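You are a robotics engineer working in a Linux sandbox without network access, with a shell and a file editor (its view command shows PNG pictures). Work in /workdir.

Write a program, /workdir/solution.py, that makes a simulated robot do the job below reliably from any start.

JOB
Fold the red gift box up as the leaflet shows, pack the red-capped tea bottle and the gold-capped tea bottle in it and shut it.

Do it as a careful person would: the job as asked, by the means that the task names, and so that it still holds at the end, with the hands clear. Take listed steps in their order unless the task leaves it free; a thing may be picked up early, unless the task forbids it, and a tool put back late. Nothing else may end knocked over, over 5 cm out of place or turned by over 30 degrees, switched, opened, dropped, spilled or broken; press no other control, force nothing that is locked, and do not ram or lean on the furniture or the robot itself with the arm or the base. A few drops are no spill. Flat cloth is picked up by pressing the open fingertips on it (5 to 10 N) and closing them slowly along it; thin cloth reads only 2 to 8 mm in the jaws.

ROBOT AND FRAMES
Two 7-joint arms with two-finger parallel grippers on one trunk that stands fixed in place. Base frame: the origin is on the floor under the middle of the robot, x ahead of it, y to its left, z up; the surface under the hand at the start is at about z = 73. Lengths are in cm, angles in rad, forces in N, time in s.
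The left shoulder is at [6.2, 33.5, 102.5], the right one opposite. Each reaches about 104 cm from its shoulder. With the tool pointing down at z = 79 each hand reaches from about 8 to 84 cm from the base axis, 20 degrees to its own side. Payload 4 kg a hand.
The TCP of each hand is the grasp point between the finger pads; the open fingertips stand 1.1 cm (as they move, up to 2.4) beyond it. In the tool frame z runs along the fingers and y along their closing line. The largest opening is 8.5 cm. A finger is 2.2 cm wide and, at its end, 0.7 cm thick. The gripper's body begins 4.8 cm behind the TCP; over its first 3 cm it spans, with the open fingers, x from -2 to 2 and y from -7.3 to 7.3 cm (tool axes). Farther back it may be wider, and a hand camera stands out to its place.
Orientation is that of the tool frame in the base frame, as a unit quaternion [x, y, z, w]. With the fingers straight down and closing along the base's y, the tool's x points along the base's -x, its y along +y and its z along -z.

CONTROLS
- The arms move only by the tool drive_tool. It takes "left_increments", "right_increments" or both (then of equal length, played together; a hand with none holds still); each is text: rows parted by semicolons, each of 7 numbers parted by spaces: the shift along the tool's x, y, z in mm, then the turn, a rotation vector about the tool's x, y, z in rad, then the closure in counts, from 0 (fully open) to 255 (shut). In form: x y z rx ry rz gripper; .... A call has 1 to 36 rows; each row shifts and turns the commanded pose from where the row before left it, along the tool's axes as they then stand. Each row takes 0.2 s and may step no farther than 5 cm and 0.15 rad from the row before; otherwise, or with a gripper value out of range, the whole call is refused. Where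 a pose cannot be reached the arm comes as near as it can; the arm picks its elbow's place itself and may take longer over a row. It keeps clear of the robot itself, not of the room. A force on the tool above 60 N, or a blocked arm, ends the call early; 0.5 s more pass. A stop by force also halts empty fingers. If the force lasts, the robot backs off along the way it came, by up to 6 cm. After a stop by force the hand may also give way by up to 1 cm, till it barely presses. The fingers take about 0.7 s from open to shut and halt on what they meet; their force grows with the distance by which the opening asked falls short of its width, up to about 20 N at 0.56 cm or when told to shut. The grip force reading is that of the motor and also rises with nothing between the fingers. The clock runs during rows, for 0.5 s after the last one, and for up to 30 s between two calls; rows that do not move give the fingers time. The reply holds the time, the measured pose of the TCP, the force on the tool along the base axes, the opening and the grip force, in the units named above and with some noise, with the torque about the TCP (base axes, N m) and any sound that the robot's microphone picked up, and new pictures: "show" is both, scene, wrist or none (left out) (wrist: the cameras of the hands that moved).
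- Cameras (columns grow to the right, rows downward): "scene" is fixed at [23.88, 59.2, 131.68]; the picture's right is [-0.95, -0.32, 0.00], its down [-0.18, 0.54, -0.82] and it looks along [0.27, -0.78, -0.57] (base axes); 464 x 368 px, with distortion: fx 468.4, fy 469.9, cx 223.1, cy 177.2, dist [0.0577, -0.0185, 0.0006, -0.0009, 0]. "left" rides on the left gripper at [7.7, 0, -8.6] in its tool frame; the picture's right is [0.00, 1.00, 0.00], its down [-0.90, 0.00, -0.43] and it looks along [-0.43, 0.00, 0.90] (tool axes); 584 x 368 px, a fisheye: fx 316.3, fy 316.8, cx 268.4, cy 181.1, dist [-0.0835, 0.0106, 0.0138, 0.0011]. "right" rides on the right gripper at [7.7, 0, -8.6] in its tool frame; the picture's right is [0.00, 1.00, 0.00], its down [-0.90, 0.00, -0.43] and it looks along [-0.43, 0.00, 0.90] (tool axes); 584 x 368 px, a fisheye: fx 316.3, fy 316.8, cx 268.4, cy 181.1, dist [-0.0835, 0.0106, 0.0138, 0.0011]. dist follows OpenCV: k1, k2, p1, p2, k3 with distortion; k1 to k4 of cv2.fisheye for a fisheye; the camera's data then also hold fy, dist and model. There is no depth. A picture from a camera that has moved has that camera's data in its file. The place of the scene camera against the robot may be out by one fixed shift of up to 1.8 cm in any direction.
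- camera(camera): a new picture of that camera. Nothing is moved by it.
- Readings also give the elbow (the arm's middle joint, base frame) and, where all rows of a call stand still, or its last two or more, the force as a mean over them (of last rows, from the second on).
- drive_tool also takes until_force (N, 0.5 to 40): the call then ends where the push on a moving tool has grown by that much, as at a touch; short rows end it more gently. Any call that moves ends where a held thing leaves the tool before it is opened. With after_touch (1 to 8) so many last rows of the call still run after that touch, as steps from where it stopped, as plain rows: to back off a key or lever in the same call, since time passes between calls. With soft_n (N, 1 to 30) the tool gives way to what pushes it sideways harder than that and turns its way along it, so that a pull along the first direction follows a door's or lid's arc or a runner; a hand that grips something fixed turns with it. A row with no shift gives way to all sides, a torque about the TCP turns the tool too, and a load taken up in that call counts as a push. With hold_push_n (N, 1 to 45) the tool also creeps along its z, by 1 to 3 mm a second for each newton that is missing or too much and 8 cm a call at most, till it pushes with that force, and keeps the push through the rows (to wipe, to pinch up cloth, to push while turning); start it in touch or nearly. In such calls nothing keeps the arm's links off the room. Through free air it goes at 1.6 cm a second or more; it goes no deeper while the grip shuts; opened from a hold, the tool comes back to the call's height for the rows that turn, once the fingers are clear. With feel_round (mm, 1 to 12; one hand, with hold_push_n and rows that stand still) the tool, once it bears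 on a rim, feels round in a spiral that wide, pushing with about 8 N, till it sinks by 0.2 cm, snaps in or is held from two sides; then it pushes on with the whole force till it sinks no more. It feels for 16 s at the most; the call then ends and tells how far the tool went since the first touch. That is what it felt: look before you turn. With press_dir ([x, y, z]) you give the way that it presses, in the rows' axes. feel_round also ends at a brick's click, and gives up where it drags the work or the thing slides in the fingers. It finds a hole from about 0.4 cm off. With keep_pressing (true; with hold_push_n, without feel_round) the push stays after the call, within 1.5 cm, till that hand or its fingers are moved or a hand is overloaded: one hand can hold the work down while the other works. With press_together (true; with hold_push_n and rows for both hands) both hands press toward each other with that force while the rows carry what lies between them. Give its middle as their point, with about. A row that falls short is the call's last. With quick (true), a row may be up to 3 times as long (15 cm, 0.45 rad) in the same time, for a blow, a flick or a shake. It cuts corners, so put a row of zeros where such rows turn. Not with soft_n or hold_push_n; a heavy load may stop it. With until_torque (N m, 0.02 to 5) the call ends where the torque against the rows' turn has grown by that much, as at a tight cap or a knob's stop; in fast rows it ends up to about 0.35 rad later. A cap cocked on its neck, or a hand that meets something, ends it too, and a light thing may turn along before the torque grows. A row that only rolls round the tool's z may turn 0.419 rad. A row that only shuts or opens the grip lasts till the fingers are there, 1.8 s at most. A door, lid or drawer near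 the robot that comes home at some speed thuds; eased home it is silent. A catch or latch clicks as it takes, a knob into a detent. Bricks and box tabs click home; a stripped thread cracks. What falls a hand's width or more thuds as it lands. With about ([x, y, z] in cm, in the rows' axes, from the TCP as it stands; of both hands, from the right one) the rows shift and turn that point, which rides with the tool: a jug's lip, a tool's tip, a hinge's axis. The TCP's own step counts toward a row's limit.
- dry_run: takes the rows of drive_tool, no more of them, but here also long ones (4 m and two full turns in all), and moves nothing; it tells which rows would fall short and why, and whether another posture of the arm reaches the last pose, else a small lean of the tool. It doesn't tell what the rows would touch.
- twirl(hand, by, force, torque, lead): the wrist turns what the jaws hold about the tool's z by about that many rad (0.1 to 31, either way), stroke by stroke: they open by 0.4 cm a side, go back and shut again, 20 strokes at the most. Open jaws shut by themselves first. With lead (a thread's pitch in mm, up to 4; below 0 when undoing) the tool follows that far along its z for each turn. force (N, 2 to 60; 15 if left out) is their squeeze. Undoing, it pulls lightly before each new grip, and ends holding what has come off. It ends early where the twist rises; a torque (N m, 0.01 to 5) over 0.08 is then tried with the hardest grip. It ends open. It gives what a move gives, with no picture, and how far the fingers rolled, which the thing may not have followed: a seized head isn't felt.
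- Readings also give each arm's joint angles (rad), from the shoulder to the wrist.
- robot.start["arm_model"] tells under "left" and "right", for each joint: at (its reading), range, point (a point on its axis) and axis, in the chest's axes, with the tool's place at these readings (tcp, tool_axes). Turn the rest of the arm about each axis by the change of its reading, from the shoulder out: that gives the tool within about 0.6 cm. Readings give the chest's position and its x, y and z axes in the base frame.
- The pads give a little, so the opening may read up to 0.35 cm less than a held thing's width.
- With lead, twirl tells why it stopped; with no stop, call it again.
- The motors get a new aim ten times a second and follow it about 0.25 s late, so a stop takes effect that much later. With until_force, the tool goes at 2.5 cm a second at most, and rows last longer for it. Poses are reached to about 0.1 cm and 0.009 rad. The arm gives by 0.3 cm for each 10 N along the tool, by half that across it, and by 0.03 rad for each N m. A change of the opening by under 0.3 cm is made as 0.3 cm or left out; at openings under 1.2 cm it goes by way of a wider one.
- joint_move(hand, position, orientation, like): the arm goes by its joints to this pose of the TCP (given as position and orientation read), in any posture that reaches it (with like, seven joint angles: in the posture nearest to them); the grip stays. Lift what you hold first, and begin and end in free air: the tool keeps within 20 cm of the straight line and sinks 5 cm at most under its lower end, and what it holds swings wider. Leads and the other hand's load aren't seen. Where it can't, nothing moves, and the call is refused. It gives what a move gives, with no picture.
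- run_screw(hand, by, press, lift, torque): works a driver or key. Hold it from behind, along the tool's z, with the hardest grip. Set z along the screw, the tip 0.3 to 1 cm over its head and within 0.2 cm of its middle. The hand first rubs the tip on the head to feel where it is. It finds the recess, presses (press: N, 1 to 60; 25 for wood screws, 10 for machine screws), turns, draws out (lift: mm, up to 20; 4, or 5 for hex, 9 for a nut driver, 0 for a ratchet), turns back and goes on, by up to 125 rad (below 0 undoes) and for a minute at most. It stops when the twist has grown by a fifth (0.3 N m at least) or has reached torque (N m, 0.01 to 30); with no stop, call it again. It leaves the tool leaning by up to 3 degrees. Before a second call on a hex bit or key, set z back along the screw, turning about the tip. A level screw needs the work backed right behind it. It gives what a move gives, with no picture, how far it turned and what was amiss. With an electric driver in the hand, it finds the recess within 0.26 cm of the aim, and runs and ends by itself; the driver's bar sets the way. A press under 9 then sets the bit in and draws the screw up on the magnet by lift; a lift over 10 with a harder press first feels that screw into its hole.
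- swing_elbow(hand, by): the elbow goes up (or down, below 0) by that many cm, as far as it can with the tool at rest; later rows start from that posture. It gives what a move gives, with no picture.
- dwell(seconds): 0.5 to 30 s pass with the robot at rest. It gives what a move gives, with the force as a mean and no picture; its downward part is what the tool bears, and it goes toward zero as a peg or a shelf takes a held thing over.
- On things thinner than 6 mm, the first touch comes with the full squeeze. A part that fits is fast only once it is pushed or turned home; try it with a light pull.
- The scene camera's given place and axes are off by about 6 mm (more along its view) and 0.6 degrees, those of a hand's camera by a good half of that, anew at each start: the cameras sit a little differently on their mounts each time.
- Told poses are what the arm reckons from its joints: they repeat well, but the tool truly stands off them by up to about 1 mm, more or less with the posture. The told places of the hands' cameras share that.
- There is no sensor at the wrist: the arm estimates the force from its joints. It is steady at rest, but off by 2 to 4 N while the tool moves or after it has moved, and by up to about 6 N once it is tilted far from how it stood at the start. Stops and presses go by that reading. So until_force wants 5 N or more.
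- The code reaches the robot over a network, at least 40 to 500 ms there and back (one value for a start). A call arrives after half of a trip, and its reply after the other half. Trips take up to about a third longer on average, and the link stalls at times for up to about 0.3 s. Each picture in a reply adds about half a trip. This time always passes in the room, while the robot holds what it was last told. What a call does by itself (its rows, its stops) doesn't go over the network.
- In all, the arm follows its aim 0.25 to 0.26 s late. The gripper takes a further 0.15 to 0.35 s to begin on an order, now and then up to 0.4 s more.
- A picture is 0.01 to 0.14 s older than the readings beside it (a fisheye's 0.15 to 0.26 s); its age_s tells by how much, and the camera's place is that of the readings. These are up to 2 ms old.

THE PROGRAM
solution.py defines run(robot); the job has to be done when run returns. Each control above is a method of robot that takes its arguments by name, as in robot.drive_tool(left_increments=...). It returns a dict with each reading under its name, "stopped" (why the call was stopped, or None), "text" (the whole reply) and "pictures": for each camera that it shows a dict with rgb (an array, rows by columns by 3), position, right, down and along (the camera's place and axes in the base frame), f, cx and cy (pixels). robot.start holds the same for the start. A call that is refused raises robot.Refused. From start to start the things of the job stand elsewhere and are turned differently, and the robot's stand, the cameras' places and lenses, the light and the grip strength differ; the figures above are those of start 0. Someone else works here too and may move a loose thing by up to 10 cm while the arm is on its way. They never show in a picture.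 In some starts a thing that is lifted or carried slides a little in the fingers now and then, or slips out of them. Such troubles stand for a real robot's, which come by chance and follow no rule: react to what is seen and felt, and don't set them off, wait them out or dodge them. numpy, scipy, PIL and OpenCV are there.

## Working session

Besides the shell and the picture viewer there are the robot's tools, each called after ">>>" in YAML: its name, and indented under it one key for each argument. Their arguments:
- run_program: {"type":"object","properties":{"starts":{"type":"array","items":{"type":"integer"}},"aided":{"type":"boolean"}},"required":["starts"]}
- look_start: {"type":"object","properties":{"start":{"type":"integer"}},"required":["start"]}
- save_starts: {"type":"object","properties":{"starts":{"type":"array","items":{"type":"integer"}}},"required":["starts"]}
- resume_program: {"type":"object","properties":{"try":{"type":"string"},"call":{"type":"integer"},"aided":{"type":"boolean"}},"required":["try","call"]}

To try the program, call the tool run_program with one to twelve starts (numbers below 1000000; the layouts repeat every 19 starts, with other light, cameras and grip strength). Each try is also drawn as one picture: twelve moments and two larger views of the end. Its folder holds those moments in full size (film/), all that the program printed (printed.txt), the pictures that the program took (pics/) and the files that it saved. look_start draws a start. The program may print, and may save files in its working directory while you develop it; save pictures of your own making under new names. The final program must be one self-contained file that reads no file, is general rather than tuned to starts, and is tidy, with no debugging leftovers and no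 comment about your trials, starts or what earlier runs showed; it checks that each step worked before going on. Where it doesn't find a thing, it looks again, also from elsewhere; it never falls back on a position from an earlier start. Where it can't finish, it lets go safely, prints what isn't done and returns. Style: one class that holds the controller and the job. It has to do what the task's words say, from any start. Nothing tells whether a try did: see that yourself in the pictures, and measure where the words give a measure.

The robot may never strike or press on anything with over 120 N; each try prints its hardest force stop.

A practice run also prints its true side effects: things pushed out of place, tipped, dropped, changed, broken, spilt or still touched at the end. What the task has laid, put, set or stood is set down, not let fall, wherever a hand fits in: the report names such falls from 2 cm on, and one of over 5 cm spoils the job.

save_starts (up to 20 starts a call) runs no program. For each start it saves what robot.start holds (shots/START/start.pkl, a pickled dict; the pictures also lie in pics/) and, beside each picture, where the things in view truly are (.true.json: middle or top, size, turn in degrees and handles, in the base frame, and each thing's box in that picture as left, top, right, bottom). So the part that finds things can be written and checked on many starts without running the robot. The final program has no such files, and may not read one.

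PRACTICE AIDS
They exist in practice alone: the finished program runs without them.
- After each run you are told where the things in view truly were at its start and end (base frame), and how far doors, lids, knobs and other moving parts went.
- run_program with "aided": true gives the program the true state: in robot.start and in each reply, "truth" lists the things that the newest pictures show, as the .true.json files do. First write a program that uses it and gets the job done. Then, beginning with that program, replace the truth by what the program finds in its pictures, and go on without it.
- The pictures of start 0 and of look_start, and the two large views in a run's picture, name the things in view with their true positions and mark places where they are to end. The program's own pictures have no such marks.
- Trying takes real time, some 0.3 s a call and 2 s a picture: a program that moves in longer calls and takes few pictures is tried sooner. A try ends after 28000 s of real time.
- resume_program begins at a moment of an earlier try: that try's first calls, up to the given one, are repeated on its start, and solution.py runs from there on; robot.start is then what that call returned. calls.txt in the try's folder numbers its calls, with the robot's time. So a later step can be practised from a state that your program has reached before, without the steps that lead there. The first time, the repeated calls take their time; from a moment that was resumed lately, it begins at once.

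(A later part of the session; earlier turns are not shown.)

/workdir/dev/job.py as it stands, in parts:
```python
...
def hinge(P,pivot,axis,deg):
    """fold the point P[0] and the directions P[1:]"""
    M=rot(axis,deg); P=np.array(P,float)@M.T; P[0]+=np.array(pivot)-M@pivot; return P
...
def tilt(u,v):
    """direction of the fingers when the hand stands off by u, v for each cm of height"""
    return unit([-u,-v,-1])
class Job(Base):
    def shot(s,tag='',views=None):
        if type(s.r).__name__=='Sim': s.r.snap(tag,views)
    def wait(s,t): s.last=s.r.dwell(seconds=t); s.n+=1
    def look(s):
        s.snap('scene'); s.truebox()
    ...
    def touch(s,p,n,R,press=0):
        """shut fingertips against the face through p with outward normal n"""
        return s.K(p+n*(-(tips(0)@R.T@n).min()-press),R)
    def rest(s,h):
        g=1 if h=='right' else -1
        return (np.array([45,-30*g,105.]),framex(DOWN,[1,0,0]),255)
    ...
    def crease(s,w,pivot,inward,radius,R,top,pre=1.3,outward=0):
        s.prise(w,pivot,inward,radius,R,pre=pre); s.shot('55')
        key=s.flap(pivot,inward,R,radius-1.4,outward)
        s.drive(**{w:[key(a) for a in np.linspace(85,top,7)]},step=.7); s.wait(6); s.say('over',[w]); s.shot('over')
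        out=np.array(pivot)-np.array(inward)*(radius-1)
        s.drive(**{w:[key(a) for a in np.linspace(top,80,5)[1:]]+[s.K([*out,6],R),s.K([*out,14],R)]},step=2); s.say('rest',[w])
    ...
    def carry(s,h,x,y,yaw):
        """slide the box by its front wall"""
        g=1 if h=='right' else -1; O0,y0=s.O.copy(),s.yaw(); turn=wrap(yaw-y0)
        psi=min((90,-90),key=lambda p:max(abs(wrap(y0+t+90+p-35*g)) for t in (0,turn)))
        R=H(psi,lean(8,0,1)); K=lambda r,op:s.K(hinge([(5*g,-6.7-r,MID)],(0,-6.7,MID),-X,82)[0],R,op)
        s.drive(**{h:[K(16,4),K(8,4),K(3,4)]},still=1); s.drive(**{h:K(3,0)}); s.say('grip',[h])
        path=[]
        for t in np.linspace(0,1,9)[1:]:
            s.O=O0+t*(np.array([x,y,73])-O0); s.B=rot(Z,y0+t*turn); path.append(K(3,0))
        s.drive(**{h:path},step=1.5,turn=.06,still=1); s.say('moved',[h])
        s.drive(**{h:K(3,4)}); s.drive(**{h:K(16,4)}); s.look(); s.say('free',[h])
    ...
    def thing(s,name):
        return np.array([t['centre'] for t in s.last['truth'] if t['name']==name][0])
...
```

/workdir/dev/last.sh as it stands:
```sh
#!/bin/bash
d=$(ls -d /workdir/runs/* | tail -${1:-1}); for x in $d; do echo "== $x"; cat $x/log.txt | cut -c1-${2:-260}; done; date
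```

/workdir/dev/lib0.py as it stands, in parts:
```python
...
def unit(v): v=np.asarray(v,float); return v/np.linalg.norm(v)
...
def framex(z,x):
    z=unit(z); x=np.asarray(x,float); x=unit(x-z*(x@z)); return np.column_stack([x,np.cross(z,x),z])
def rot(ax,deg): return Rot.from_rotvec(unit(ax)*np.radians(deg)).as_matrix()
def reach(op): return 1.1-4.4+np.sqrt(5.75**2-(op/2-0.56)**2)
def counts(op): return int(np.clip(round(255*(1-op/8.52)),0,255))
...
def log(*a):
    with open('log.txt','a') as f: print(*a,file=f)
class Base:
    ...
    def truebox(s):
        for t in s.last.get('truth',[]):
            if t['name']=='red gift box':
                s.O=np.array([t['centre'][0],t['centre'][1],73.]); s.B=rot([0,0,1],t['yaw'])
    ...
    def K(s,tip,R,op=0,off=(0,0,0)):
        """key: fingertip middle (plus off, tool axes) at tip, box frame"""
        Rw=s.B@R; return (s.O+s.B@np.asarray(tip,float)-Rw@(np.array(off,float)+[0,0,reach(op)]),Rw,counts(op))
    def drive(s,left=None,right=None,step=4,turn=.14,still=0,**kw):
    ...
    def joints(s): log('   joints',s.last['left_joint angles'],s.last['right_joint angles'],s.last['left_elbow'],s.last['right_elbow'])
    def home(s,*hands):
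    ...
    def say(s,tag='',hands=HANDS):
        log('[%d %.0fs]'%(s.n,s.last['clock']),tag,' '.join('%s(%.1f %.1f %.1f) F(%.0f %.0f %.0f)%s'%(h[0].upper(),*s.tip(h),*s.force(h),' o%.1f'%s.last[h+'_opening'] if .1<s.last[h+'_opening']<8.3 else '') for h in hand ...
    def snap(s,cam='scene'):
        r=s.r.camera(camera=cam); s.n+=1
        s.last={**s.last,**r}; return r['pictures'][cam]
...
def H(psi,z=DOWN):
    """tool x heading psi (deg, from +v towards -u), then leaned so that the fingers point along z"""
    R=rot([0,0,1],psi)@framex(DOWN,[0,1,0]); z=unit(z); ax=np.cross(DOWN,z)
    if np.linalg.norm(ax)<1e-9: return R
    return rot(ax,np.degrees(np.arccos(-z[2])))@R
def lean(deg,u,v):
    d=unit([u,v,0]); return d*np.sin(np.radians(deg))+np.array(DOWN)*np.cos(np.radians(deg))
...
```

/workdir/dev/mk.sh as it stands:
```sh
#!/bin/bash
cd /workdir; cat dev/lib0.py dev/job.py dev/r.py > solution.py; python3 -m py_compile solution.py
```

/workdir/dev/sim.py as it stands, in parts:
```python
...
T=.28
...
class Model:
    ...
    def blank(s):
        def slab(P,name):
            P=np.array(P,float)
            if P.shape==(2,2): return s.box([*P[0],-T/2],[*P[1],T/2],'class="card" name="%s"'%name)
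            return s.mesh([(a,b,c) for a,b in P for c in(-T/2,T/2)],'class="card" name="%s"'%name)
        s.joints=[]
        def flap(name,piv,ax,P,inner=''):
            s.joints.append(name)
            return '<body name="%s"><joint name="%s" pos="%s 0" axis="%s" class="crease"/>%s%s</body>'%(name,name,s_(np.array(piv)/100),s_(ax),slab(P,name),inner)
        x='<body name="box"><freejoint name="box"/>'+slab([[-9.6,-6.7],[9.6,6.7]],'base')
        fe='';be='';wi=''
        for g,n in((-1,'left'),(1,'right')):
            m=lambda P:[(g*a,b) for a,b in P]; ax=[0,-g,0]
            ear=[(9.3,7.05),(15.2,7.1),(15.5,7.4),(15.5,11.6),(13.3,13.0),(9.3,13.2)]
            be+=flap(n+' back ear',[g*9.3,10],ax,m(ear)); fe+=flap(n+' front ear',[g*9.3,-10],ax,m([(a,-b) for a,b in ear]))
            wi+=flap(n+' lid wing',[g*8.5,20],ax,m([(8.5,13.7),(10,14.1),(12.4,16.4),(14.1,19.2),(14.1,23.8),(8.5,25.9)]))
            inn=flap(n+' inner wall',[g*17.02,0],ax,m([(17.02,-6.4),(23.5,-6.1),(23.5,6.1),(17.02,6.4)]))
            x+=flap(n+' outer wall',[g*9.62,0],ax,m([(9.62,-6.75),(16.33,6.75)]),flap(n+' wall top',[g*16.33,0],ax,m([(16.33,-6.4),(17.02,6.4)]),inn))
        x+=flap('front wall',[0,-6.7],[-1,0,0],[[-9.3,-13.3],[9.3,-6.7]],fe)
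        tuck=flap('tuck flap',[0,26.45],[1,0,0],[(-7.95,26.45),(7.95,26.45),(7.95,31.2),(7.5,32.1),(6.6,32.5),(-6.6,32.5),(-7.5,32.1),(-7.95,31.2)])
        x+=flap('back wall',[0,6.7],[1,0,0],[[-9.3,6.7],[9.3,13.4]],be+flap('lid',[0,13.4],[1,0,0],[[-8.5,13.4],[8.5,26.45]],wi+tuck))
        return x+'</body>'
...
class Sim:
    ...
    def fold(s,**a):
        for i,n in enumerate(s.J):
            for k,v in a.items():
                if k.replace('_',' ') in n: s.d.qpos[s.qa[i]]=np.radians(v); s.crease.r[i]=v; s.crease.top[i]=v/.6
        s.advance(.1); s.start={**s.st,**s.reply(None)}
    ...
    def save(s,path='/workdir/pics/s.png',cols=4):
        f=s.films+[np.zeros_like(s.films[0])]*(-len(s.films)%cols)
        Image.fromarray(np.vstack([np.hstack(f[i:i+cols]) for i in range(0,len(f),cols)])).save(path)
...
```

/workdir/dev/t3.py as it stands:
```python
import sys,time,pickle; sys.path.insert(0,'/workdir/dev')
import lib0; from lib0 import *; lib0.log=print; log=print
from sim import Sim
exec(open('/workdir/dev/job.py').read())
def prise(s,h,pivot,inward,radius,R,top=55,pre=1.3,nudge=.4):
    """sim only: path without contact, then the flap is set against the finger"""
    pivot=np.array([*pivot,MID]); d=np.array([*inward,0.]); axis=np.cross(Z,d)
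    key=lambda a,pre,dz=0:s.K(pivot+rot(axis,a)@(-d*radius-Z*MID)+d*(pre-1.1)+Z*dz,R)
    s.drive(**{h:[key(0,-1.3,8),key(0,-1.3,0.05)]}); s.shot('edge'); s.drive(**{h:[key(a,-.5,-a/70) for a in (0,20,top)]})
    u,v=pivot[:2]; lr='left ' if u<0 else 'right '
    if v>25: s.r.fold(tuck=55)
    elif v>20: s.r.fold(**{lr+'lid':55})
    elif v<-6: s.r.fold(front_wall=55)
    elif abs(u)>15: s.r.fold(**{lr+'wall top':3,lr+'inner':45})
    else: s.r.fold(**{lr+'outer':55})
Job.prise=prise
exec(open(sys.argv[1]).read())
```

View /workdir/pics/m.png

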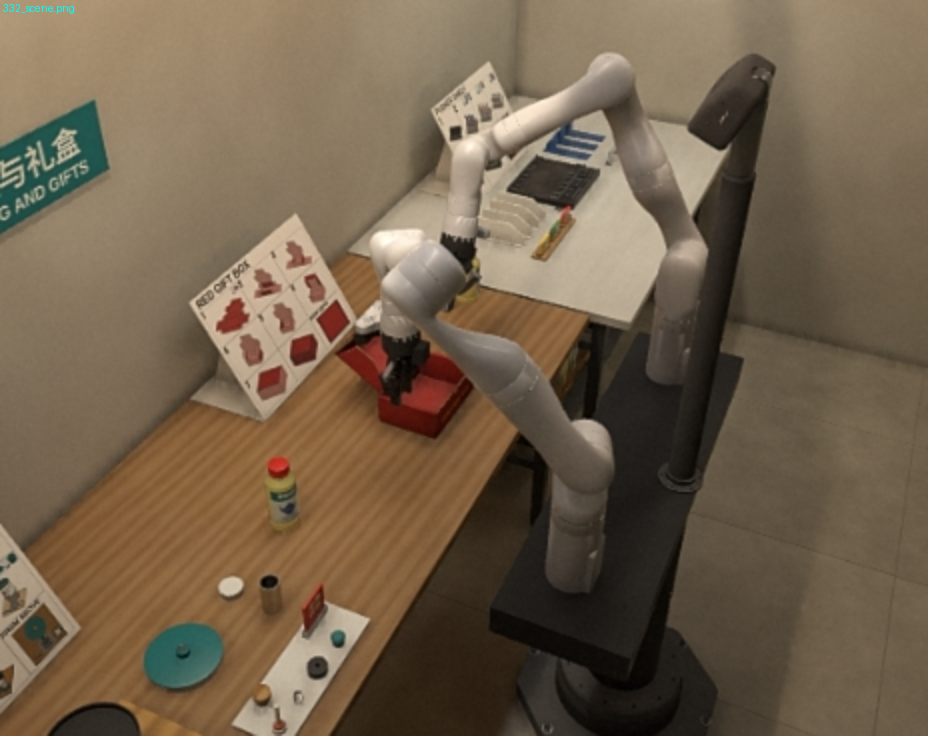

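```bash
cd /workdir; cat >> dev/job.py <<'E'
    def stand(s,h,at,spot):
        """stand a bottle in the box, holding it by its cap from above"""
        g=1 if h=='right' else -1; d=np.array(at[:2])-[6,-33.5*g]; R=H(-90,lean(np.clip((np.linalg.norm(d)-55)*1.5,0,45),1,0))
        key=lambda p,z,op:(np.array([p[0],p[1],73+14.3+z])-R[:,2]*0.6,R,counts(op))
        s.drive(**{h:[key(at,12,8.5),key(at,5,8.5),key(at,0,8.5)]},still=1); s.drive(**{h:key(at,0,0)}); s.say('cap',[h])
        to=s.O+s.B@[*spot,0]; side=s.O+s.B@[15*g,spot[1]-1,0]
        s.drive(**{h:[key(at,.8,0),key(side,.8,0),key(side,8.6,0),key(to,8.6,0),key(to,1,0)]},step=2.5,still=1); s.say('carried',[h])
        s.drive(**{h:key(to,.3,0)},step=.4,still=1); s.say('down',[h]); s.drive(**{h:key(to,.3,6)}); s.drive(**{h:key(to,8,6)}); s.say('stood',[h])
    def lay(s,spot,v,roll):
        """tip a standing bottle over by its cap"""
        h='right'; CAP=14.2
        def key(a,op,back=0):
            M=rot(Y,-a); t=np.radians(a); f=np.clip((a-45)/45,0,1)
            u=np.interp(a,[0,50,90],[spot[0],-6.2,-CAP+7.5]); z=.28+np.interp(a,[0,10,80,90],[0,.4,.4,0])+CAP*np.cos(t)+2.85*np.sin(t)
            R=M@rot(Z,roll*f)@framex(-X,Z)
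            return s.K(np.array([u,spot[1]+(v-spot[1])*f,z])+R[:,2]*(1+reach(op)-reach(4)-back),R,op)
        shut=lambda k:(*k[:2],255)
        k=key(0,6,8); s.drive(right=[(k[0]+[0,0,8],*k[1:]),k,key(0,6)],still=1); s.shot('side'); s.joints()
        s.drive(right=shut(key(0,4))); s.say('cap',[h])
        for lo,hi in ((0,30),(30,60),(60,80),(80,90)):
            s.drive(right=[shut(key(a,4)) for a in np.linspace(lo,hi,5)[1:]],step=1.2,turn=.1,still=1,show='scene'); s.say('tip%d'%hi,[h]); s.shot('tip'); s.bottles()
        s.drive(right=key(90,4.6),still=2); s.say('open',[h]); s.shot('open'); s.drive(right=[key(90,4.6,5),key(90,4.6,14)],step=2); s.look(); s.say('laid',[h]); s.bottles(); s.joints()
    def bottles(s):
        log('     ',' '.join('%s %s t%s'%(t['name'][:4]+t['name'][-3:],s.B.T@(np.array(t['centre'])-s.O),t.get('tilt')) for t in s.last['truth'] if 'bottle' in t['name']))
    def pack(s):
        s.home(); s.look(); at={n:s.thing(n+'-capped tea bottle') for n in ('gold','red')}
        s.stand('right',at['gold'],(5,.5)); s.lay((5,.5),3.0,-15); s.home('right')
        s.stand('left',at['red'],(5,-3.2)); s.home('left'); s.lay((5,-3.2),-3.0,15); s.home('right')
E
cat > /tmp/a.py <<'E'
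r=Sim(5,box=(50,0,-90),bottles=[(60,43),(60,-43)])
j=Job(r); j.truebox(); j.home()
import mujoco
def lock():
    for i,n in enumerate(r.J):
        a=None
        for k,v in (('ear',90),('outer',90),('top',90),('inner',90),('front wall',90),('back wall',90)):
            if k in n: a=v
        if a: r.d.qpos[r.qa[i]]=np.radians(a); r.crease.r[i]=a; r.crease.w[i]*=30
lock(); r.fold(tuck=101,lid_wing=93); i=r.J.index('lid'); r.d.qpos[r.qa[i]]=np.radians(-58); r.crease.r[i]=-58; r.crease.top[i]=95
j.look(); j.say('start')
r.views=[(0,5,(0,0,8),36),(-90,5,(0,0,8),30)]
j.shot=lambda tag='',views=None: r.snap(tag) if tag in('side','open') else None
j.pack(); r.snap('end',[(0,89,(0,0,8),30)]); r.save(cols=5)
E
python3 dev/t3.py /tmp/a.py | cut -c1-200 | tail -60
```

```text
[3 11s] start L(-30.0 -5.0 30.9) F(0 0 0) R(30.0 -5.0 30.9) F(0 0 0) | @50.0,0.0,-90 Lbear=90 Lfear=90 Lin=90 Lout=90 Ltop=90 Lwing=93 Rbear=90 Rfear=90 Rin=90 Rout=90 Rtop=90 Rwing=93 bwall=90 fwall=
[8 16s] cap R(43.0 10.0 12.6) F(-0 0 -0) o3.9 | lid=-60
[9 22s] carried R(5.0 0.5 13.5) F(0 0 -3) o3.9 | 
[10 23s] down R(5.0 0.5 12.9) F(-0 -0 -1) o3.9 | @50.0,-0.0,-90 lid=-61
[12 25s] stood R(5.0 0.5 21.0) F(0 0 0) o6.0 | 
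   joints [0.03, 0.21, -0.05, 1.61, 0.01, 1.32, -0.09] [-0.8, 1.8, -1.3, 1.75, -0.06, 0.6, 1.97] [15, 33, 144] [34, -63, 94]
[14 31s] cap R(4.0 0.5 14.5) F(0 0 -0) o3.9 | 
[15 33s] tip30 R(-2.6 0.5 13.8) F(-0 -0 -3) o3.9 | 
      red-tle [-43.   10.    7.3] tNone red cap [-43.   10.   14.2] tNone goldtle [1.69 0.5  8.32] tNone goldcap [-1.73  0.51 14.31] tNone
[16 36s] tip60 R(-6.9 1.4 9.3) F(-0 -0 -3) o3.9 | 
      red-tle [-43.   10.    7.3] tNone red cap [-43.   10.   14.2] tNone goldtle [-0.4   1.34  6.63] tNone goldcap [-6.33  1.34 10.15] tNone
[17 37s] tip80 R(-6.8 2.7 4.9) F(0 0 -3) o3.9 | 
      red-tle [-43.   10.    7.3] tNone red cap [-43.   10.   14.2] tNone goldtle [0.2  2.46 4.55] tNone goldcap [-6.58  2.45  5.84] tNone
   ! touch: Rb_link>left inner wall 1, Ra_coup>left lid wing 0
[18 39s] tip90 R(-6.7 3.2 2.2) F(-1 -1 1) o3.9 | @50.3,-0.3,-90
      red-tle [-43.   10.    7.3] tNone red cap [-43.   10.   14.2] tNone goldtle [0.2  2.95 3.14] tNone goldcap [-6.7   2.97  3.15] tNone
   ! touch: Ra_coup>left lid wing 1, Rb_link>left inner wall 0
[19 40s] open R(-6.7 3.2 2.3) F(0 -1 -0) o4.6 | @50.4,-0.2,-90 lid=-61
[21 42s] laid R(-6.9 -0.8 15.8) F(0 0 0) o4.6 | 
      red-tle [-43.31   9.32   7.3 ] tNone red cap [-43.31   9.32  14.2 ] tNone goldtle [-0.1   3.53  3.13] tNone goldcap [-7.    3.57  3.12] tNone
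   joints [0.03, 0.21, -0.05, 1.61, 0.01, 1.32, -0.09] [0.92, 0.65, 0.13, 1.43, 0.15, 0.89, 0.66] [15, 33, 144] [22, -13, 136]
   home right [ 0.5   0.22  0.54  1.63 -0.11  1.33  0.05] -> [-0.3, 0.24, -0.48, 1.6, 0.11, 1.33, -0.19]
[25 49s] cap L(-43.3 9.3 12.6) F(0 -0 -0) o3.9 | 
[26 56s] carried L(5.0 -3.2 13.5) F(0 0 -3) o3.9 | 
[27 57s] down L(5.0 -3.2 12.9) F(0 -0 -0) o3.9 | 
[29 59s] stood L(5.0 -3.2 21.0) F(0 0 0) o6.0 | 
   joints [0.14, 0.21, 0.08, 1.61, -0.02, 1.32, -0.06] [-0.79, 1.64, -1.09, 1.87, -0.54, 0.6, 2.43] [15, 32, 144] [35, -64, 100]
[32 68s] cap R(4.0 -3.2 14.5) F(0 0 0) o3.9 | 
[33 70s] tip30 R(-2.6 -3.2 13.8) F(0 -0 -3) o3.9 | 
      red-tle [ 1.7  -3.19  8.32] tNone red cap [-1.73 -3.19 14.31] tNone goldtle [-0.1   3.52  3.13] tNone goldcap [-7.    3.57  3.12] tNone
[34 73s] tip60 R(-6.8 -3.2 9.3) F(0 0 -3) o3.9 | 
      red-tle [-0.39 -3.13  6.63] tNone red cap [-6.33 -3.13 10.14] tNone goldtle [-0.1   3.63  3.13] tNone goldcap [-7.    3.67  3.12] tNone
[35 74s] tip80 R(-6.8 -3.2 4.9) F(-0 0 -3) o3.9 | 
      red-tle [ 0.2  -3.05  4.54] tNone red cap [-6.58 -3.04  5.84] tNone goldtle [-0.1   3.47  3.13] tNone goldcap [-7.    3.51  3.12] tNone
[36 76s] tip90 R(-6.7 -3.2 2.2) F(-1 1 0) o3.9 | 
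      red-tle [ 0.18 -2.98  3.14] tNone red cap [-6.72 -2.97  3.15] tNone goldtle [-0.09  3.53  3.13] tNone goldcap [-6.99  3.57  3.12] tNone
[37 77s] open R(-6.7 -3.2 2.3) F(-1 1 1) o4.4 | @50.3,-0.2,-90 fwall=89
[39 79s] laid R(-6.7 0.5 15.8) F(0 0 0) o4.6 | fwall=90
      red-tle [ 0.16 -3.64  3.13] tNone red cap [-6.74 -3.62  3.12] tNone goldtle [-0.11  2.74  3.13] tNone goldcap [-7.01  2.82  3.12] tNone
   joints [0.14, 0.21, 0.08, 1.61, -0.02, 1.32, -0.06] [0.64, 0.99, 0.03, 0.73, -0.18, 1.63, 0.95] [15, 32, 144] [35, -12, 125]
   home right [ 0.49  0.21  0.52  1.63 -0.11  1.33  0.05] -> [-0.3, 0.24, -0.48, 1.6, 0.11, 1.33, -0.19]
```

```bash
cd /workdir; cat > dev/r.py <<'E'
def run(robot):
    j=Job(robot); j.look(); j.say('start'); j.pack(); j.look(); j.say('end')
E
dev/mk.sh
```

```text
(no output)
```

>>> resume_program:
  try: "045_start5"
  call: 276
  aided: true

```text
start 5: the program ran to its end; ended at 835 s after 40 calls; force stops 0; side effects: none; picture: runs/046_start5/film.png
truly, at the start (base frame, cm): red gift box middle [44.6, -0.3, 73.1], turned -62.0 degrees; red-capped tea bottle middle [37.5, 29.9, 80.3], turned -120.0 degrees; red gift box inside top [45.0, -0.1, 73.3], turned -62.0 degrees; gold-capped tea bottle middle [44.8, -33.6, 80.3], turned 114.0 degrees; gold bottle cap middle [44.8, -33.6, 87.2], turned 114.0 degrees; red bottle cap middle [37.5, 29.9, 87.2], turned -120.0 degrees; red gift box right inner wall middle [54.2, -18.2, 73.1], turned to 0.0 degrees (shut 90.0, open 0.0); red gift box right wall top middle [52.5, -15.0, 73.1], turned to 0.0 degrees (shut 90.0, open 0.0); red gift box left back ear middle [47.5, 15.2, 73.1], turned to 0.0 degrees (shut 90.0, open 0.0); red gift box left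 lid wing middle [57.0, 18.9, 73.1], turned to 0.0 degrees (shut 90.0, open 0.0); red gift box right outer wall middle [50.8, -11.8, 73.1], turned to 0.0 degrees (shut 90.0, open 0.0); red gift box right front ear middle [41.7, -15.9, 73.1], turned to -0.0 degrees (shut 90.0, open 0.0); red gift box back wall middle [53.5, 4.4, 73.1], turned to -0.0 degrees (shut 90.0, open 0.0); red gift box lid middle [62.2, 9.1, 73.1], turned to -0.0 degrees (shut 90.0, open 0.0); red gift box left outer wall middle [38.4, 11.1, 73.1], turned to 0.0 degrees (shut 90.0, open 0.0); red gift box left wall top middle [36.7, 14.4, 73.1], turned to 0.0 degrees (shut 90.0, open 0.0)
truly, at the end (base frame, cm): red gift box middle [50.7, -0.5, 73.1], turned -91.0 degrees; red-capped tea bottle middle [47.2, -0.6, 76.1], turned 177.0 degrees; red gift box inside top [51.1, -0.5, 73.3], turned -91.0 degrees; gold-capped tea bottle middle [53.9, -0.6, 76.1], turned 179.0 degrees; red gift box right wall top middle [50.6, -9.8, 79.9], turned to 89.7 degrees (shut 90.0, open 0.0); red gift box right lid wing middle [61.6, -9.0, 85.5], turned to 93.9 degrees (shut 90.0, open 0.0); red gift box left wall top middle [50.9, 8.8, 79.8], turned to 90.7 degrees (shut 90.0, open 0.0); red gift box left lid wing middle [61.8, 7.8, 85.5], turned to 92.2 degrees (shut 90.0, open 0.0); red gift box right front ear middle [47.0, -9.8, 76.4], turned to 89.6 degrees (shut 90.0, open 0.0); red gift box right outer wall middle [50.6, -10.2, 76.5], turned to 89.6 degrees (shut 90.0, open 0.0); red gift box right inner wall middle [50.6, -9.5, 76.6], turned to 89.7 degrees (shut 90.0, open 0.0); red gift box left front ear middle [47.2, 8.8, 76.4], turned to 89.6 degrees (shut 90.0, open 0.0); red gift box left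 outer wall middle [50.9, 9.1, 76.5], turned to 89.6 degrees (shut 90.0, open 0.0); red gift box left inner wall middle [50.9, 8.4, 76.5], turned to 88.7 degrees (shut 90.0, open 0.0); red gift box left back ear middle [54.5, 8.7, 76.4], turned to 89.6 degrees (shut 90.0, open 0.0); red bottle cap middle [47.4, 6.3, 76.0], turned 177.0 degrees
truly, parts that move: red gift box right inner wall turns from 90 (shut) to 0 (open) degrees: 0 at the start, 0 to 89.7 on the way, 89.7 at the end; red gift box right wall top turns from 90 (shut) to 0 (open) degrees: 0 at the start, 0 to 89.9 on the way, 89.7 at the end; red gift box left back ear turns from 90 (shut) to 0 (open) degrees: 0 at the start, 0 to 90.2 on the way, 89.6 at the end; red gift box left lid wing turns from 90 (shut) to 0 (open) degrees: 0 at the start, 0 to 93 on the way, 92.2 at the end; red gift box right outer wall turns from 90 (shut) to 0 (open) degrees: 0 at the start, 0 to 90.4 on the way, 89.6 at the end; red gift box right front ear turns from 90 (shut) to 0 (open) degrees: -0 at the start, -0 to 90 on the way, 89.6 at the end; red gift box back wall turns from 90 (shut) to 0 (open) degrees: -0 at the start, -0 to 91.1 on the way, 90.4 at the end; red gift box lid turns from 90 (shut) to 0 (open) degrees: -0 at the start, -58.7 to -0 on the way, -58.3 at the end
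```

```bash
cd /workdir; dev/last.sh 1 190
```

```text
== /workdir/runs/046_start5
[1 733s] start L(-20.0 -4.5 17.8) F(0 -2 0) o4.0 R(9.4 0.0 18.9) F(0 0 -1) | @50.8,-0.5,-91 Lfear=90 Lin=89 Lout=90 Ltop=91 Lwing=93 Rfear=90 Rin=90 Rout=90 Rtop=90 Rwing=94 lid=-58 tuck=99
   home left [-0.81  0.53 -1.39  1.59 -2.62 -1.45  2.52] -> [-0.407, 0.264, -0.627, 1.597, 0.162, 1.332, -0.241]
[7 757s] cap R(42.4 10.0 12.6) F(1 2 1) o4.0 | 
[8 763s] carried R(5.0 0.5 13.5) F(1 1 -2) o4.0 | bwall=90 fwall=90
[9 764s] down R(5.0 0.4 13.0) F(1 1 1) o4.0 | 
[11 766s] stood R(5.0 0.5 21.0) F(0 2 1) o6.0 | 
   joints [-0.407, 0.264, -0.627, 1.597, 0.162, 1.332, -0.241] [-0.829, 1.991, -1.529, 1.735, 0.464, 0.651, 1.515] [15.5, 37.79, 143.2] [31.3, -62.3, 85.89]
[13 773s] cap R(4.0 0.4 14.4) F(2 -0 -1) o3.9 | 
[14 776s] tip30 R(-2.6 0.4 13.8) F(2 -0 -2) o3.9 | Lbear=90
      red-tle [-43.76   8.54   7.3 ] t0 goldtle [1.59 0.33 8.4 ] t30 goldcap [-1.81  0.47 14.3 ] t30
[15 778s] tip60 R(-6.9 1.3 9.4) F(2 0 -3) o3.9 | 
      red-tle [-43.76   8.54   7.3 ] t0 goldtle [-0.62  1.09  6.7 ] t59 goldcap [-6.42  1.29 10.2 ] t59
[16 780s] tip80 R(-6.8 2.6 4.9) F(2 1 -1) o3.9 | 
      red-tle [-43.76   8.54   7.3 ] t0 goldtle [0.06 2.3  4.5 ] t79 goldcap [-6.64  2.48  5.8 ] t79
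[17 782s] tip90 R(-6.8 3.1 2.2) F(1 0 4) o3.9 | 
      red-tle [-43.76   8.54   7.3 ] t0 goldtle [0.05 2.8  3.1 ] t90 goldcap [-6.85  2.88  3.2 ] t90
[18 784s] open R(-6.7 3.1 2.3) F(1 2 2) o4.6 | 
[20 786s] laid R(-6.7 -0.5 15.7) F(1 1 -1) o4.6 | 
      red-tle [-43.76   8.54   7.3 ] t0 goldtle [0.05 3.1  3.1 ] t90 goldcap [-6.86  3.18  3.  ] t90
   joints [-0.407, 0.264, -0.625, 1.597, 0.162, 1.332, -0.241] [0.6, 0.696, -0.401, 1.408, 0.56, 0.983, 0.372] [15.5, 37.79, 143.2] [28.4, -18.31, 134.9]
[23 794s] cap L(-43.8 8.6 12.7) F(-0 -0 2) o4.0 | 
[24 801s] carried L(4.9 -3.2 13.6) F(0 -2 -3) o4.0 | 
[25 802s] down L(4.9 -3.2 13.0) F(0 -0 -2) o4.0 | 
[27 804s] stood L(4.9 -3.2 21.1) F(-1 -1 0) o6.0 | 
   joints [-0.339, 0.25, -0.527, 1.595, 0.126, 1.332, -0.204] [-0.593, 1.365, -0.695, 1.873, -1.084, 0.942, 2.864] [15.29, 36.9, 143.29] [39.7, -56.5, 111.5]
[30 815s] cap R(4.0 -3.3 14.4) F(1 1 0) o3.9 | 
[31 817s] tip30 R(-2.5 -3.2 13.9) F(3 0 -4) o3.9 | 
      red-tle [ 1.56 -3.17  8.4 ] t29 goldtle [0.05 3.1  3.1 ] t90 red cap [-1.84 -3.23 14.3 ] t30 goldcap [-6.86  3.18  3.  ] t90
[32 820s] tip60 R(-6.8 -3.3 9.3) F(3 -0 -3) o3.9 | 
      red-tle [-0.54 -3.31  6.6 ] t59 goldtle [0.05 3.1  3.1 ] t90 red cap [-6.44 -3.21 10.1 ] t60 goldcap [-6.86  3.18  3.  ] t90
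[33 822s] tip80 R(-6.7 -3.3 4.9) F(1 2 -2) o3.9 | 
      red-tle [ 0.16 -3.2   4.4 ] t79 goldtle [0.05 3.1  3.1 ] t90 red cap [-6.55 -3.11  5.7 ] t79 goldcap [-6.86  3.18  3.  ] t90
[34 823s] tip90 R(-6.7 -3.4 2.3) F(0 1 3) o3.9 | 
      red-tle [ 0.16 -3.3   3.1 ] t90 goldtle [0.05 3.1  3.1 ] t90 goldcap [-6.86  3.18  3.  ] t90
[35 825s] open R(-6.7 -3.4 2.4) F(1 1 1) o4.6 | @50.7,-0.5,-91
[37 827s] laid R(-6.6 0.4 15.6) F(0 2 1) o4.6 | 
      red-tle [ 0.16 -3.5   3.1 ] t90 goldtle [0.04 3.2  3.1 ] t90 goldcap [-6.86  3.28  3.  ] t90
   joints [-0.339, 0.25, -0.527, 1.595, 0.126, 1.332, -0.204] [0.675, 1.002, 0.161, 0.717, -0.281, 1.655, 0.99] [15.29, 36.9, 143.29] [34.1, -11.21, 125.1]
   home right [ 0.61  0.23  0.69  1.62 -0.15  1.34  0.1 ] -> [-0.407, 0.267, -0.623, 1.592, 0.157, 1.339, -0.236]
[40 835s] end L(-30.3 -6.2 30.1) F(-0 -1 2) o6.0 R(29.6 -5.2 29.8) F(0 2 1) o4.6 | 
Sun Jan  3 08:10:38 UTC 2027
```

```bash
cd /workdir; cat >> dev/job.py <<'E'
    def shut(s):
        R=H(0); U=3.5; Rl=H(90,tilt(-.35,-.5)); fold=lambda P,a:hinge(P,(0,6.7,6.85),X,a)
        edge=lambda a,off=0,up=0:s.K(fold([(U,6.84,19.9)],a)[0]+[0,.9+off,up-2.5],R)
        lid=lambda a,r=10.5,press=0,u=U:s.touch(*fold([(u,6.84,6.85+r),Y],a),R,press)
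        guide=lambda v,z=7.9:s.touch(np.array([-4.5,v,z]),unit([0,-1,.2]),Rl)
        s.home(); s.look()
        s.drive(right=[edge(-58,2.5,12),edge(-58,2)],still=1); s.shot('behind')
        s.drive(right=[edge(a) for a in np.linspace(-58,0,7)],step=1.5,still=1); s.say('upright',['right']); s.shot('upright')
        s.drive(right=[lid(a) for a in (15,30,45,57)],step=1.5,still=1,show='scene'); s.say('57',['right']); s.shot('57')
        s.drive(left=[guide(-12,16),guide(-9,9.6)],still=1); s.drive(left=guide(-5.6,9.6),step=.5,still=1,show='scene'); s.say('guide',['left']); s.shot('guide')
        s.drive(right=[lid(63),lid(70)],left=[guide(-5.7,8.8),guide(-6,8.6)],step=.4,still=1,show='scene'); s.say('in'); s.shot('in')
        s.drive(left=[guide(-9,9.5),guide(-12,16),s.rest('left')])
        s.drive(right=[lid(78),lid(85),lid(90)],step=.4,still=2,until_force=25,show='scene'); s.say('down',['right']); s.shot('down')
        s.drive(right=lid(90,press=.6),step=.2,still=2,show='scene'); s.say('press',['right']); s.wait(5)
        s.drive(right=[lid(90,press=-2),lid(90,press=-14)],step=1,show='scene'); s.say('off',['right']); s.home(); s.look(); s.say('end')
E
cat >> /tmp/a.py <<'E'
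r.films=[]; r.views=[(-90,5,(0,3,10),36),(0,20,(0,0,12),40)]
j.shot=lambda tag='',views=None: r.snap(tag)
j.shut(); r.save(cols=6)
E
python3 dev/t3.py /tmp/a.py | cut -c1-200 | tail -12
```

```text
   home right [ 0.49  0.21  0.52  1.63 -0.11  1.33  0.05] -> [-0.3, 0.24, -0.48, 1.6, 0.11, 1.33, -0.19]
   ! right hand OUT OF REACH 3.6 q=[ 0.42  1.34 -0.09  0.03  0.09  1.83 -0.42]
[46 91s] upright R(3.5 7.8 17.4) F(0 2 -0) | bwall=91 lid=-1.9
   ! touch: Rb_link>lid 8
[47 93s] 57 R(3.5 -1.7 13.2) F(-0 1 1) | @45.4,-0.2,-99 lid=32
[49 99s] guide L(-4.5 -6.5 9.7) F(-0 -2 -1) | @45.3,-0.2,-99 tuck=137
   ! touch: La_coup>tuck flap 8
[50 102s] in L(-4.6 -7.0 8.7) F(-3 -9 -2) R(3.5 -2.7 11.3) F(1 9 11) | @46.2,-0.3,-104 lid=51 tuck=133
[52 109s] down R(3.5 -3.8 7.1) F(-1 -0 4) | lid=87 tuck=100
[53 110s] press R(3.5 -3.8 6.7) F(-0 -0 9) | lid=92
[55 119s] off R(3.5 -3.8 21.0) F(0 0 0) | bwall=90 lid=54 tuck=102
[58 122s] end L(-29.1 -8.7 29.6) F(0 0 0) R(29.0 6.3 29.6) F(0 0 0) | lid=53
```

View /workdir/pics/s.png

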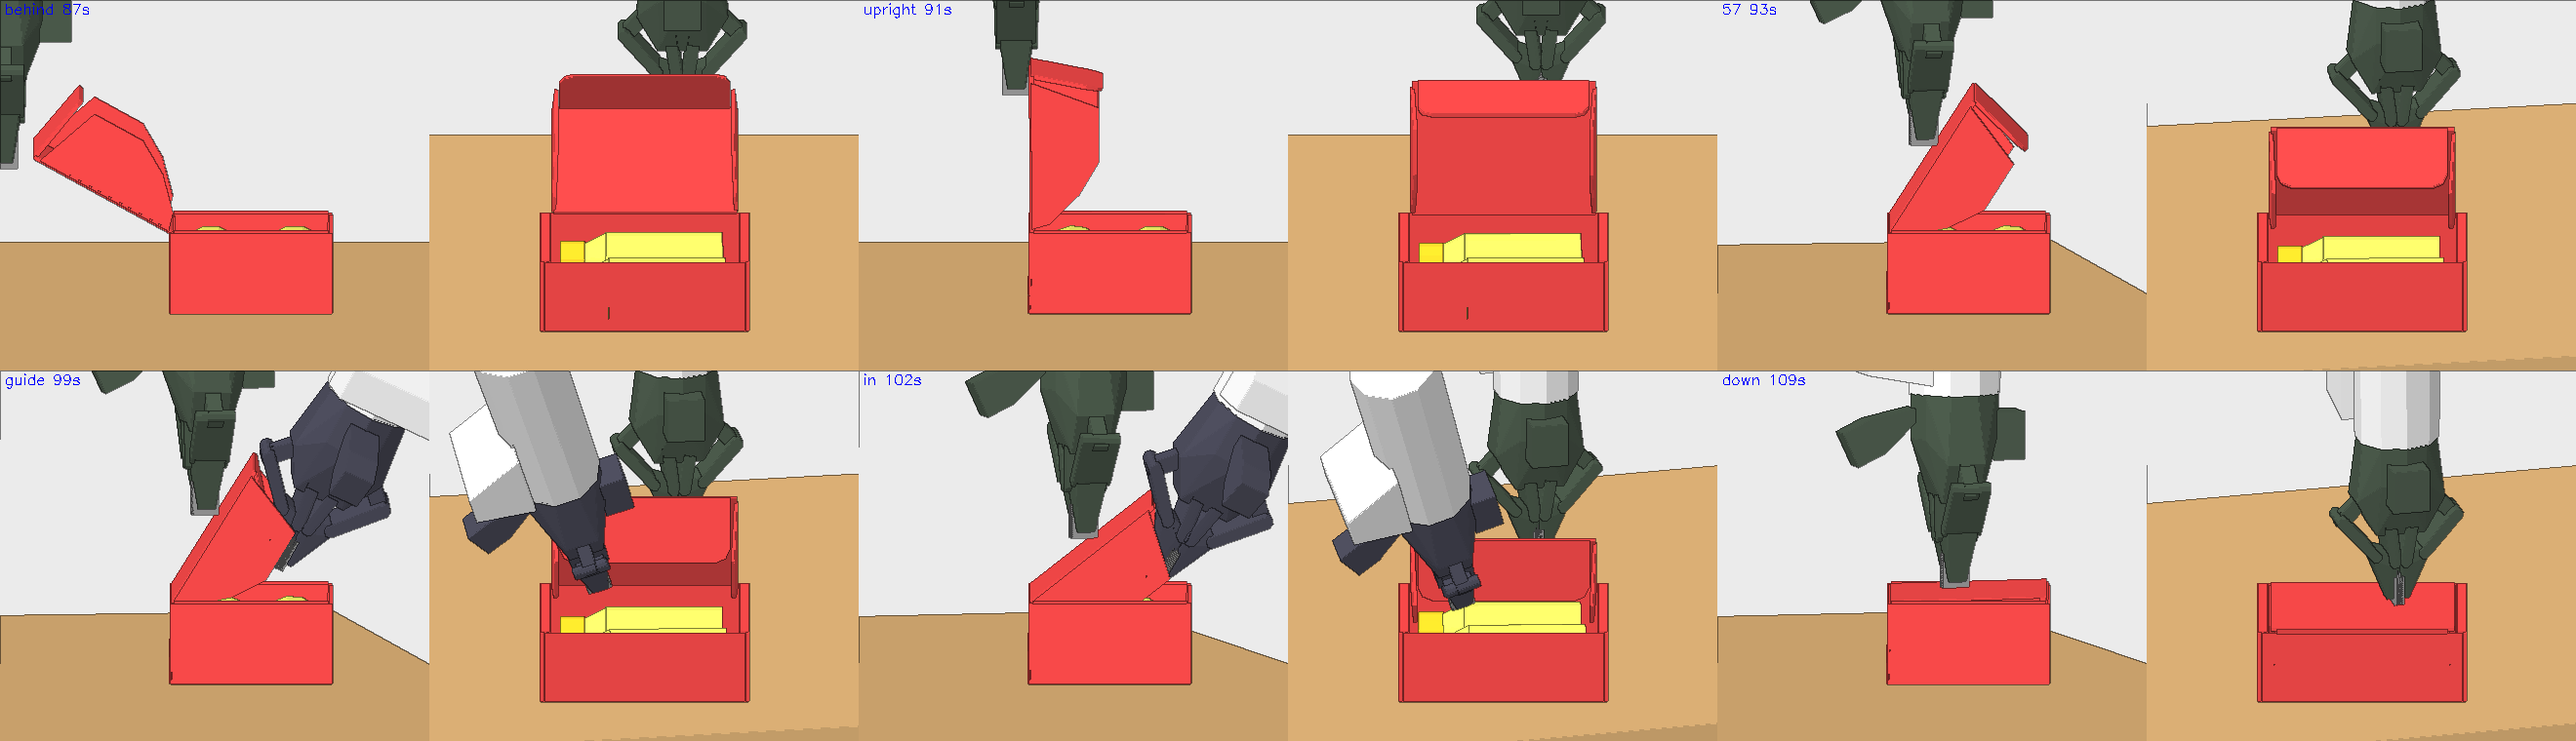

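```bash
cd /workdir; python3 - <<'E'
s=open('dev/job.py').read()
a=s.index("    def shut(s):")
s=s[:a]+'''    def shut(s):
        U=3.5; Rl=H(90,tilt(-.35,-.55)); fold=lambda P,a:hinge(P,(0,6.7,6.85),X,a)
        R=lambda a:H(0,tilt(np.interp(a,[-58,30],[.5,.25]),np.interp(a,[-58,-10],[-.2,0])))
        edge=lambda a,off=0,up=0:s.K(fold([(U,6.84,19.9)],a)[0]+[0,.9+off,0]+R(a)[:,2]*(2.2-up),R(a))
        lid=lambda a,r=11.3,press=0:s.touch(*fold([(U,6.84,6.85+r),Y],a),R(a),press)
        guide=lambda v,z=7.9:s.touch(np.array([-4.5,v,z]),unit([0,-1,.2]),Rl)
        P=lambda z:s.K([-10.2,-4.5,7+z],H(90,lean(10,1,0)))
        s.home(); s.look()
        s.drive(right=[edge(-58,2.5,10),edge(-58,2)],left=[P(10),P(1.5)],still=1); s.drive(left=P(-.6),step=.6,still=1); s.say('hold'); s.shot('behind'); s.joints()
        s.drive(right=[edge(a) for a in np.linspace(-58,0,7)],step=1.5,still=1); s.say('upright',['right']); s.shot('upright')
        s.drive(right=[lid(a) for a in (15,30,45)],step=1.5,still=1,show='scene'); s.say('45',['right']); s.shot('45')
        s.drive(left=[P(1.5),s.K([-13,-8,12],H(90,lean(20,1,.5))),guide(-11,11)]); s.drive(right=lid(56),left=guide(-9,9.6),step=1,still=1)
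        s.drive(left=guide(-5.7,9.6),step=.5,still=1,show='scene'); s.say('guide',['left']); s.shot('guide')
        s.drive(right=[lid(63),lid(70)],left=[guide(-5.7,8.8),guide(-6,8.6)],step=.4,still=1,show='scene'); s.say('in'); s.shot('in')
        s.drive(left=[guide(-9,9.5),guide(-12,16),s.rest('left')])
        s.drive(right=[lid(78),lid(85),lid(90)],step=.4,still=2,until_force=25,show='scene'); s.say('down',['right']); s.shot('down')
        for p in (.3,.6,.9): s.drive(right=lid(90,press=p),step=.2,still=2,show='scene'); s.say('press',['right'])
        s.wait(5)
        s.drive(right=[lid(90,press=-2),lid(90,press=-14)],step=1,show='scene'); s.say('off',['right']); s.home(); s.look(); s.say('end')
'''
s=s.replace("s.stand('left',at['red'],(5,-3.2)); s.home('left'); s.lay((5,-3.2),-3.0,15)","s.stand('left',at['red'],(5,-3.2)); s.home('left'); s.lay((5,-3.2),-2.7,15)")
open('dev/job.py','w').write(s)
E
python3 dev/t3.py /tmp/a.py | cut -c1-200 | tail -16
cat > dev/r.py <<'E'
def run(robot):
    j=Job(robot); j.look(); j.say('start'); j.shut(); j.bottles()
E
dev/mk.sh
```

```text
      red-tle [ 0.15 -3.63  3.13] tNone red cap [-6.75 -3.61  3.12] tNone goldtle [-0.13  2.19  3.13] tNone goldcap [-7.03  2.32  3.12] tNone
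   joints [0.14, 0.21, 0.08, 1.61, -0.02, 1.32, -0.06] [0.64, 1.0, 0.03, 0.71, -0.18, 1.64, 0.95] [15, 32, 144] [35, -12, 125]
   home right [ 0.48  0.21  0.52  1.63 -0.11  1.33  0.05] -> [-0.3, 0.24, -0.48, 1.6, 0.11, 1.33, -0.19]
[46 89s] hold L(-10.2 -4.5 6.8) F(-0 -0 12) R(2.5 21.1 11.7) F(0 0 0) | 
   joints [0.5, 0.61, 0.14, 1.87, -0.41, 0.65, -1.62] [0.03, 0.98, -0.51, 1.11, 0.04, 0.81, -0.3] [28, 22, 137] [41, -33, 126]
[47 93s] upright R(2.8 7.8 17.8) F(0 2 -0) | @50.3,-0.3,-91 bwall=91 lid=-2.2
[48 95s] 45 R(3.5 -0.5 15.6) F(0 1 0) | @49.8,-0.6,-94 lid=40
[51 101s] guide L(-4.5 -6.5 9.8) F(-0 -1 -0) | lid=51 tuck=109
[52 103s] in L(-4.5 -6.8 8.7) F(-0 -1 -0) R(3.5 -3.6 11.4) F(-1 1 2) | lid=66
[54 110s] down R(3.5 -4.6 7.3) F(-0 0 2) | lid=88 tuck=101
[55 111s] press R(3.5 -4.6 7.0) F(-0 0 4) | lid=89
[56 113s] press R(3.5 -4.6 6.7) F(-0 0 3) | lid=91
[57 114s] press R(3.5 -4.6 6.5) F(0 -0 8) | 
[59 123s] off R(3.5 -4.6 21.2) F(0 0 0) | bwall=90 lid=55 tuck=102
   home left [-0.65  0.35 -1.01  1.59 -2.84 -1.37  2.75] -> [-0.3, 0.24, -0.48, 1.6, 0.11, 1.33, -0.19]
[63 126s] end L(-30.2 -6.9 29.6) F(0 0 0) R(29.6 -2.7 29.6) F(0 0 0) | lid=54
```

>>> resume_program:
  try: "046_start5"
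  call: 316
  aided: true

```text
start 5: the program ran to its end; ended at 894 s after 23 calls; force stops 1, the hardest at 64 N; side effects: none; picture: runs/047_start5/film.png
truly, at the start (base frame, cm): red gift box middle [44.6, -0.3, 73.1], turned -62.0 degrees; red-capped tea bottle middle [37.5, 29.9, 80.3], turned -120.0 degrees; red gift box inside top [45.0, -0.1, 73.3], turned -62.0 degrees; gold-capped tea bottle middle [44.8, -33.6, 80.3], turned 114.0 degrees; gold bottle cap middle [44.8, -33.6, 87.2], turned 114.0 degrees; red bottle cap middle [37.5, 29.9, 87.2], turned -120.0 degrees; red gift box right inner wall middle [54.2, -18.2, 73.1], turned to 0.0 degrees (shut 90.0, open 0.0); red gift box right wall top middle [52.5, -15.0, 73.1], turned to 0.0 degrees (shut 90.0, open 0.0); red gift box left back ear middle [47.5, 15.2, 73.1], turned to 0.0 degrees (shut 90.0, open 0.0); red gift box left lid wing middle [57.0, 18.9, 73.1], turned to 0.0 degrees (shut 90.0, open 0.0); red gift box right outer wall middle [50.8, -11.8, 73.1], turned to 0.0 degrees (shut 90.0, open 0.0); red gift box right front ear middle [41.7, -15.9, 73.1], turned to -0.0 degrees (shut 90.0, open 0.0); red gift box back wall middle [53.5, 4.4, 73.1], turned to -0.0 degrees (shut 90.0, open 0.0); red gift box lid middle [62.2, 9.1, 73.1], turned to -0.0 degrees (shut 90.0, open 0.0); red gift box left outer wall middle [38.4, 11.1, 73.1], turned to 0.0 degrees (shut 90.0, open 0.0); red gift box left wall top middle [36.7, 14.4, 73.1], turned to 0.0 degrees (shut 90.0, open 0.0)
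truly, at the end (base frame, cm): red gift box middle [50.7, -0.5, 73.1], turned -91.0 degrees; red-capped tea bottle middle [47.1, -0.6, 76.1], turned 178.0 degrees; red gift box inside top [51.1, -0.5, 73.3], turned -91.0 degrees; gold-capped tea bottle middle [53.8, -0.6, 76.1], turned 179.0 degrees; red gift box right lid wing middle [50.3, -8.8, 81.8], turned to 93.9 degrees (shut 90.0, open 0.0); red gift box left lid wing middle [50.5, 7.9, 81.8], turned to 92.7 degrees (shut 90.0, open 0.0); red gift box right wall top middle [50.6, -9.8, 79.9], turned to 87.2 degrees (shut 90.0, open 0.0); red gift box left wall top middle [50.8, 8.8, 79.9], turned to 87.2 degrees (shut 90.0, open 0.0); red gift box tuck flap middle [44.1, -0.4, 86.2], turned to 63.8 degrees (shut 90.0, open 0.0); red gift box right outer wall middle [50.6, -10.2, 76.5], turned to 89.6 degrees (shut 90.0, open 0.0); red gift box right front ear middle [47.0, -9.8, 76.3], turned to 89.6 degrees (shut 90.0, open 0.0); red gift box right inner wall middle [50.6, -9.4, 76.6], turned to 92.2 degrees (shut 90.0, open 0.0); red gift box left outer wall middle [50.8, 9.1, 76.5], turned to 89.6 degrees (shut 90.0, open 0.0); red gift box right back ear middle [54.2, -9.9, 76.3], turned to 89.6 degrees (shut 90.0, open 0.0); red gift box lid middle [52.0, -0.5, 83.7], turned to 52.5 degrees (shut 90.0, open 0.0); red bottle cap middle [47.3, 6.2, 76.0], turned 178.0 degrees
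truly, parts that move: red gift box right inner wall turns from 90 (shut) to 0 (open) degrees: 0 at the start, 0 to 92.2 on the way, 92.2 at the end; red gift box right wall top turns from 90 (shut) to 0 (open) degrees: 0 at the start, 0 to 89.7 on the way, 87.2 at the end; red gift box left back ear turns from 90 (shut) to 0 (open) degrees: 0 at the start, 0 to 0 on the way, 0 at the end; red gift box left lid wing turns from 90 (shut) to 0 (open) degrees: 0 at the start, 0 to 93 on the way, 92.7 at the end; red gift box right outer wall turns from 90 (shut) to 0 (open) degrees: 0 at the start, 0 to 89.6 on the way, 89.6 at the end; red gift box right front ear turns from 90 (shut) to 0 (open) degrees: -0 at the start, -0 to 89.6 on the way, 89.6 at the end; red gift box back wall turns from 90 (shut) to 0 (open) degrees: -0 at the start, -0 to 91.2 on the way, 91.1 at the end; red gift box lid turns from 90 (shut) to 0 (open) degrees: -0 at the start, -58.3 to 87.5 on the way, 52.5 at the end
```

```bash
cd /workdir; dev/last.sh 1 190
```

```text
== /workdir/runs/047_start5
[1 834s] start L(-30.3 -6.2 30.1) F(2 -2 2) o6.0 R(29.7 -5.2 29.8) F(1 2 -0) o4.6 | @50.7,-0.5,-91 Lfear=90 Lin=89 Lout=90 Ltop=91 Lwing=93 Rbear=90 Rfear=90 Rin=90 Rout=90 Rtop=90 Rwing=94
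[6 842s] hold L(-10.2 -4.7 6.8) F(0 -4 11) R(2.5 21.2 11.9) F(2 1 1) | bwall=90 fwall=90 lid=-58 tuck=99
   joints [0.25, 0.627, -0.227, 1.841, -0.049, 0.618, -1.941] [-0.007, 0.993, -0.588, 1.103, 0.141, 0.806, -0.363] [29.89, 27.5, 136.7] [41.1, -33.89, 125.71]
[7 845s] upright R(2.8 7.8 18.0) F(0 2 1) | lid=-1.0
[8 848s] 45 R(3.4 -0.4 15.8) F(1 2 0) | lid=42
[11 854s] guide L(-4.7 -6.6 9.7) F(2 -2 2) | lid=53 tuck=104
[12 856s] in L(-4.6 -6.9 8.6) F(0 -4 0) R(3.4 -3.1 12.3) F(3 5 15) | fwall=87 lid=62 tuck=100
   ! stopped in row 6 (right hand): the force on the tool changed by as much as was asked; the commanded pose now lies on the row's line, as far along as the tool got
[14 863s] down R(3.4 -3.0 12.4) F(2 1 6) | lid=64 tuck=99
   ! stopped in row 22 (right hand): the force on the tool passed its limit at 64 N (the readings are from after the stop); the commanded pose is now the measured one
[15 868s] press R(3.3 -2.4 12.1) F(1 -0 4) | Ltop=87 Rin=92 Rtop=87 bwall=89 fwall=88 lid=65 tuck=94
[16 875s] press R(3.5 -4.0 7.3) F(3 6 18) | bwall=91 fwall=91 lid=87 tuck=50
[17 876s] press R(3.5 -4.0 7.2) F(4 5 22) | tuck=44
[19 886s] off R(3.6 -4.6 20.9) F(2 -0 -0) | lid=52 tuck=64
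   home left [ 0.81  0.28  0.97  1.63 -0.23  1.36  0.19] -> [-0.405, 0.262, -0.616, 1.593, 0.15, 1.335, -0.229]
[23 894s] end L(-30.4 -6.3 29.6) F(-1 -2 1) R(29.6 -5.1 29.4) F(1 2 0) | Lin=92
      red-tle [ 0.16 -3.6   3.1 ] t90 goldtle [0.05 3.1  3.1 ] t90
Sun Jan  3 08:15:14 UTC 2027
```

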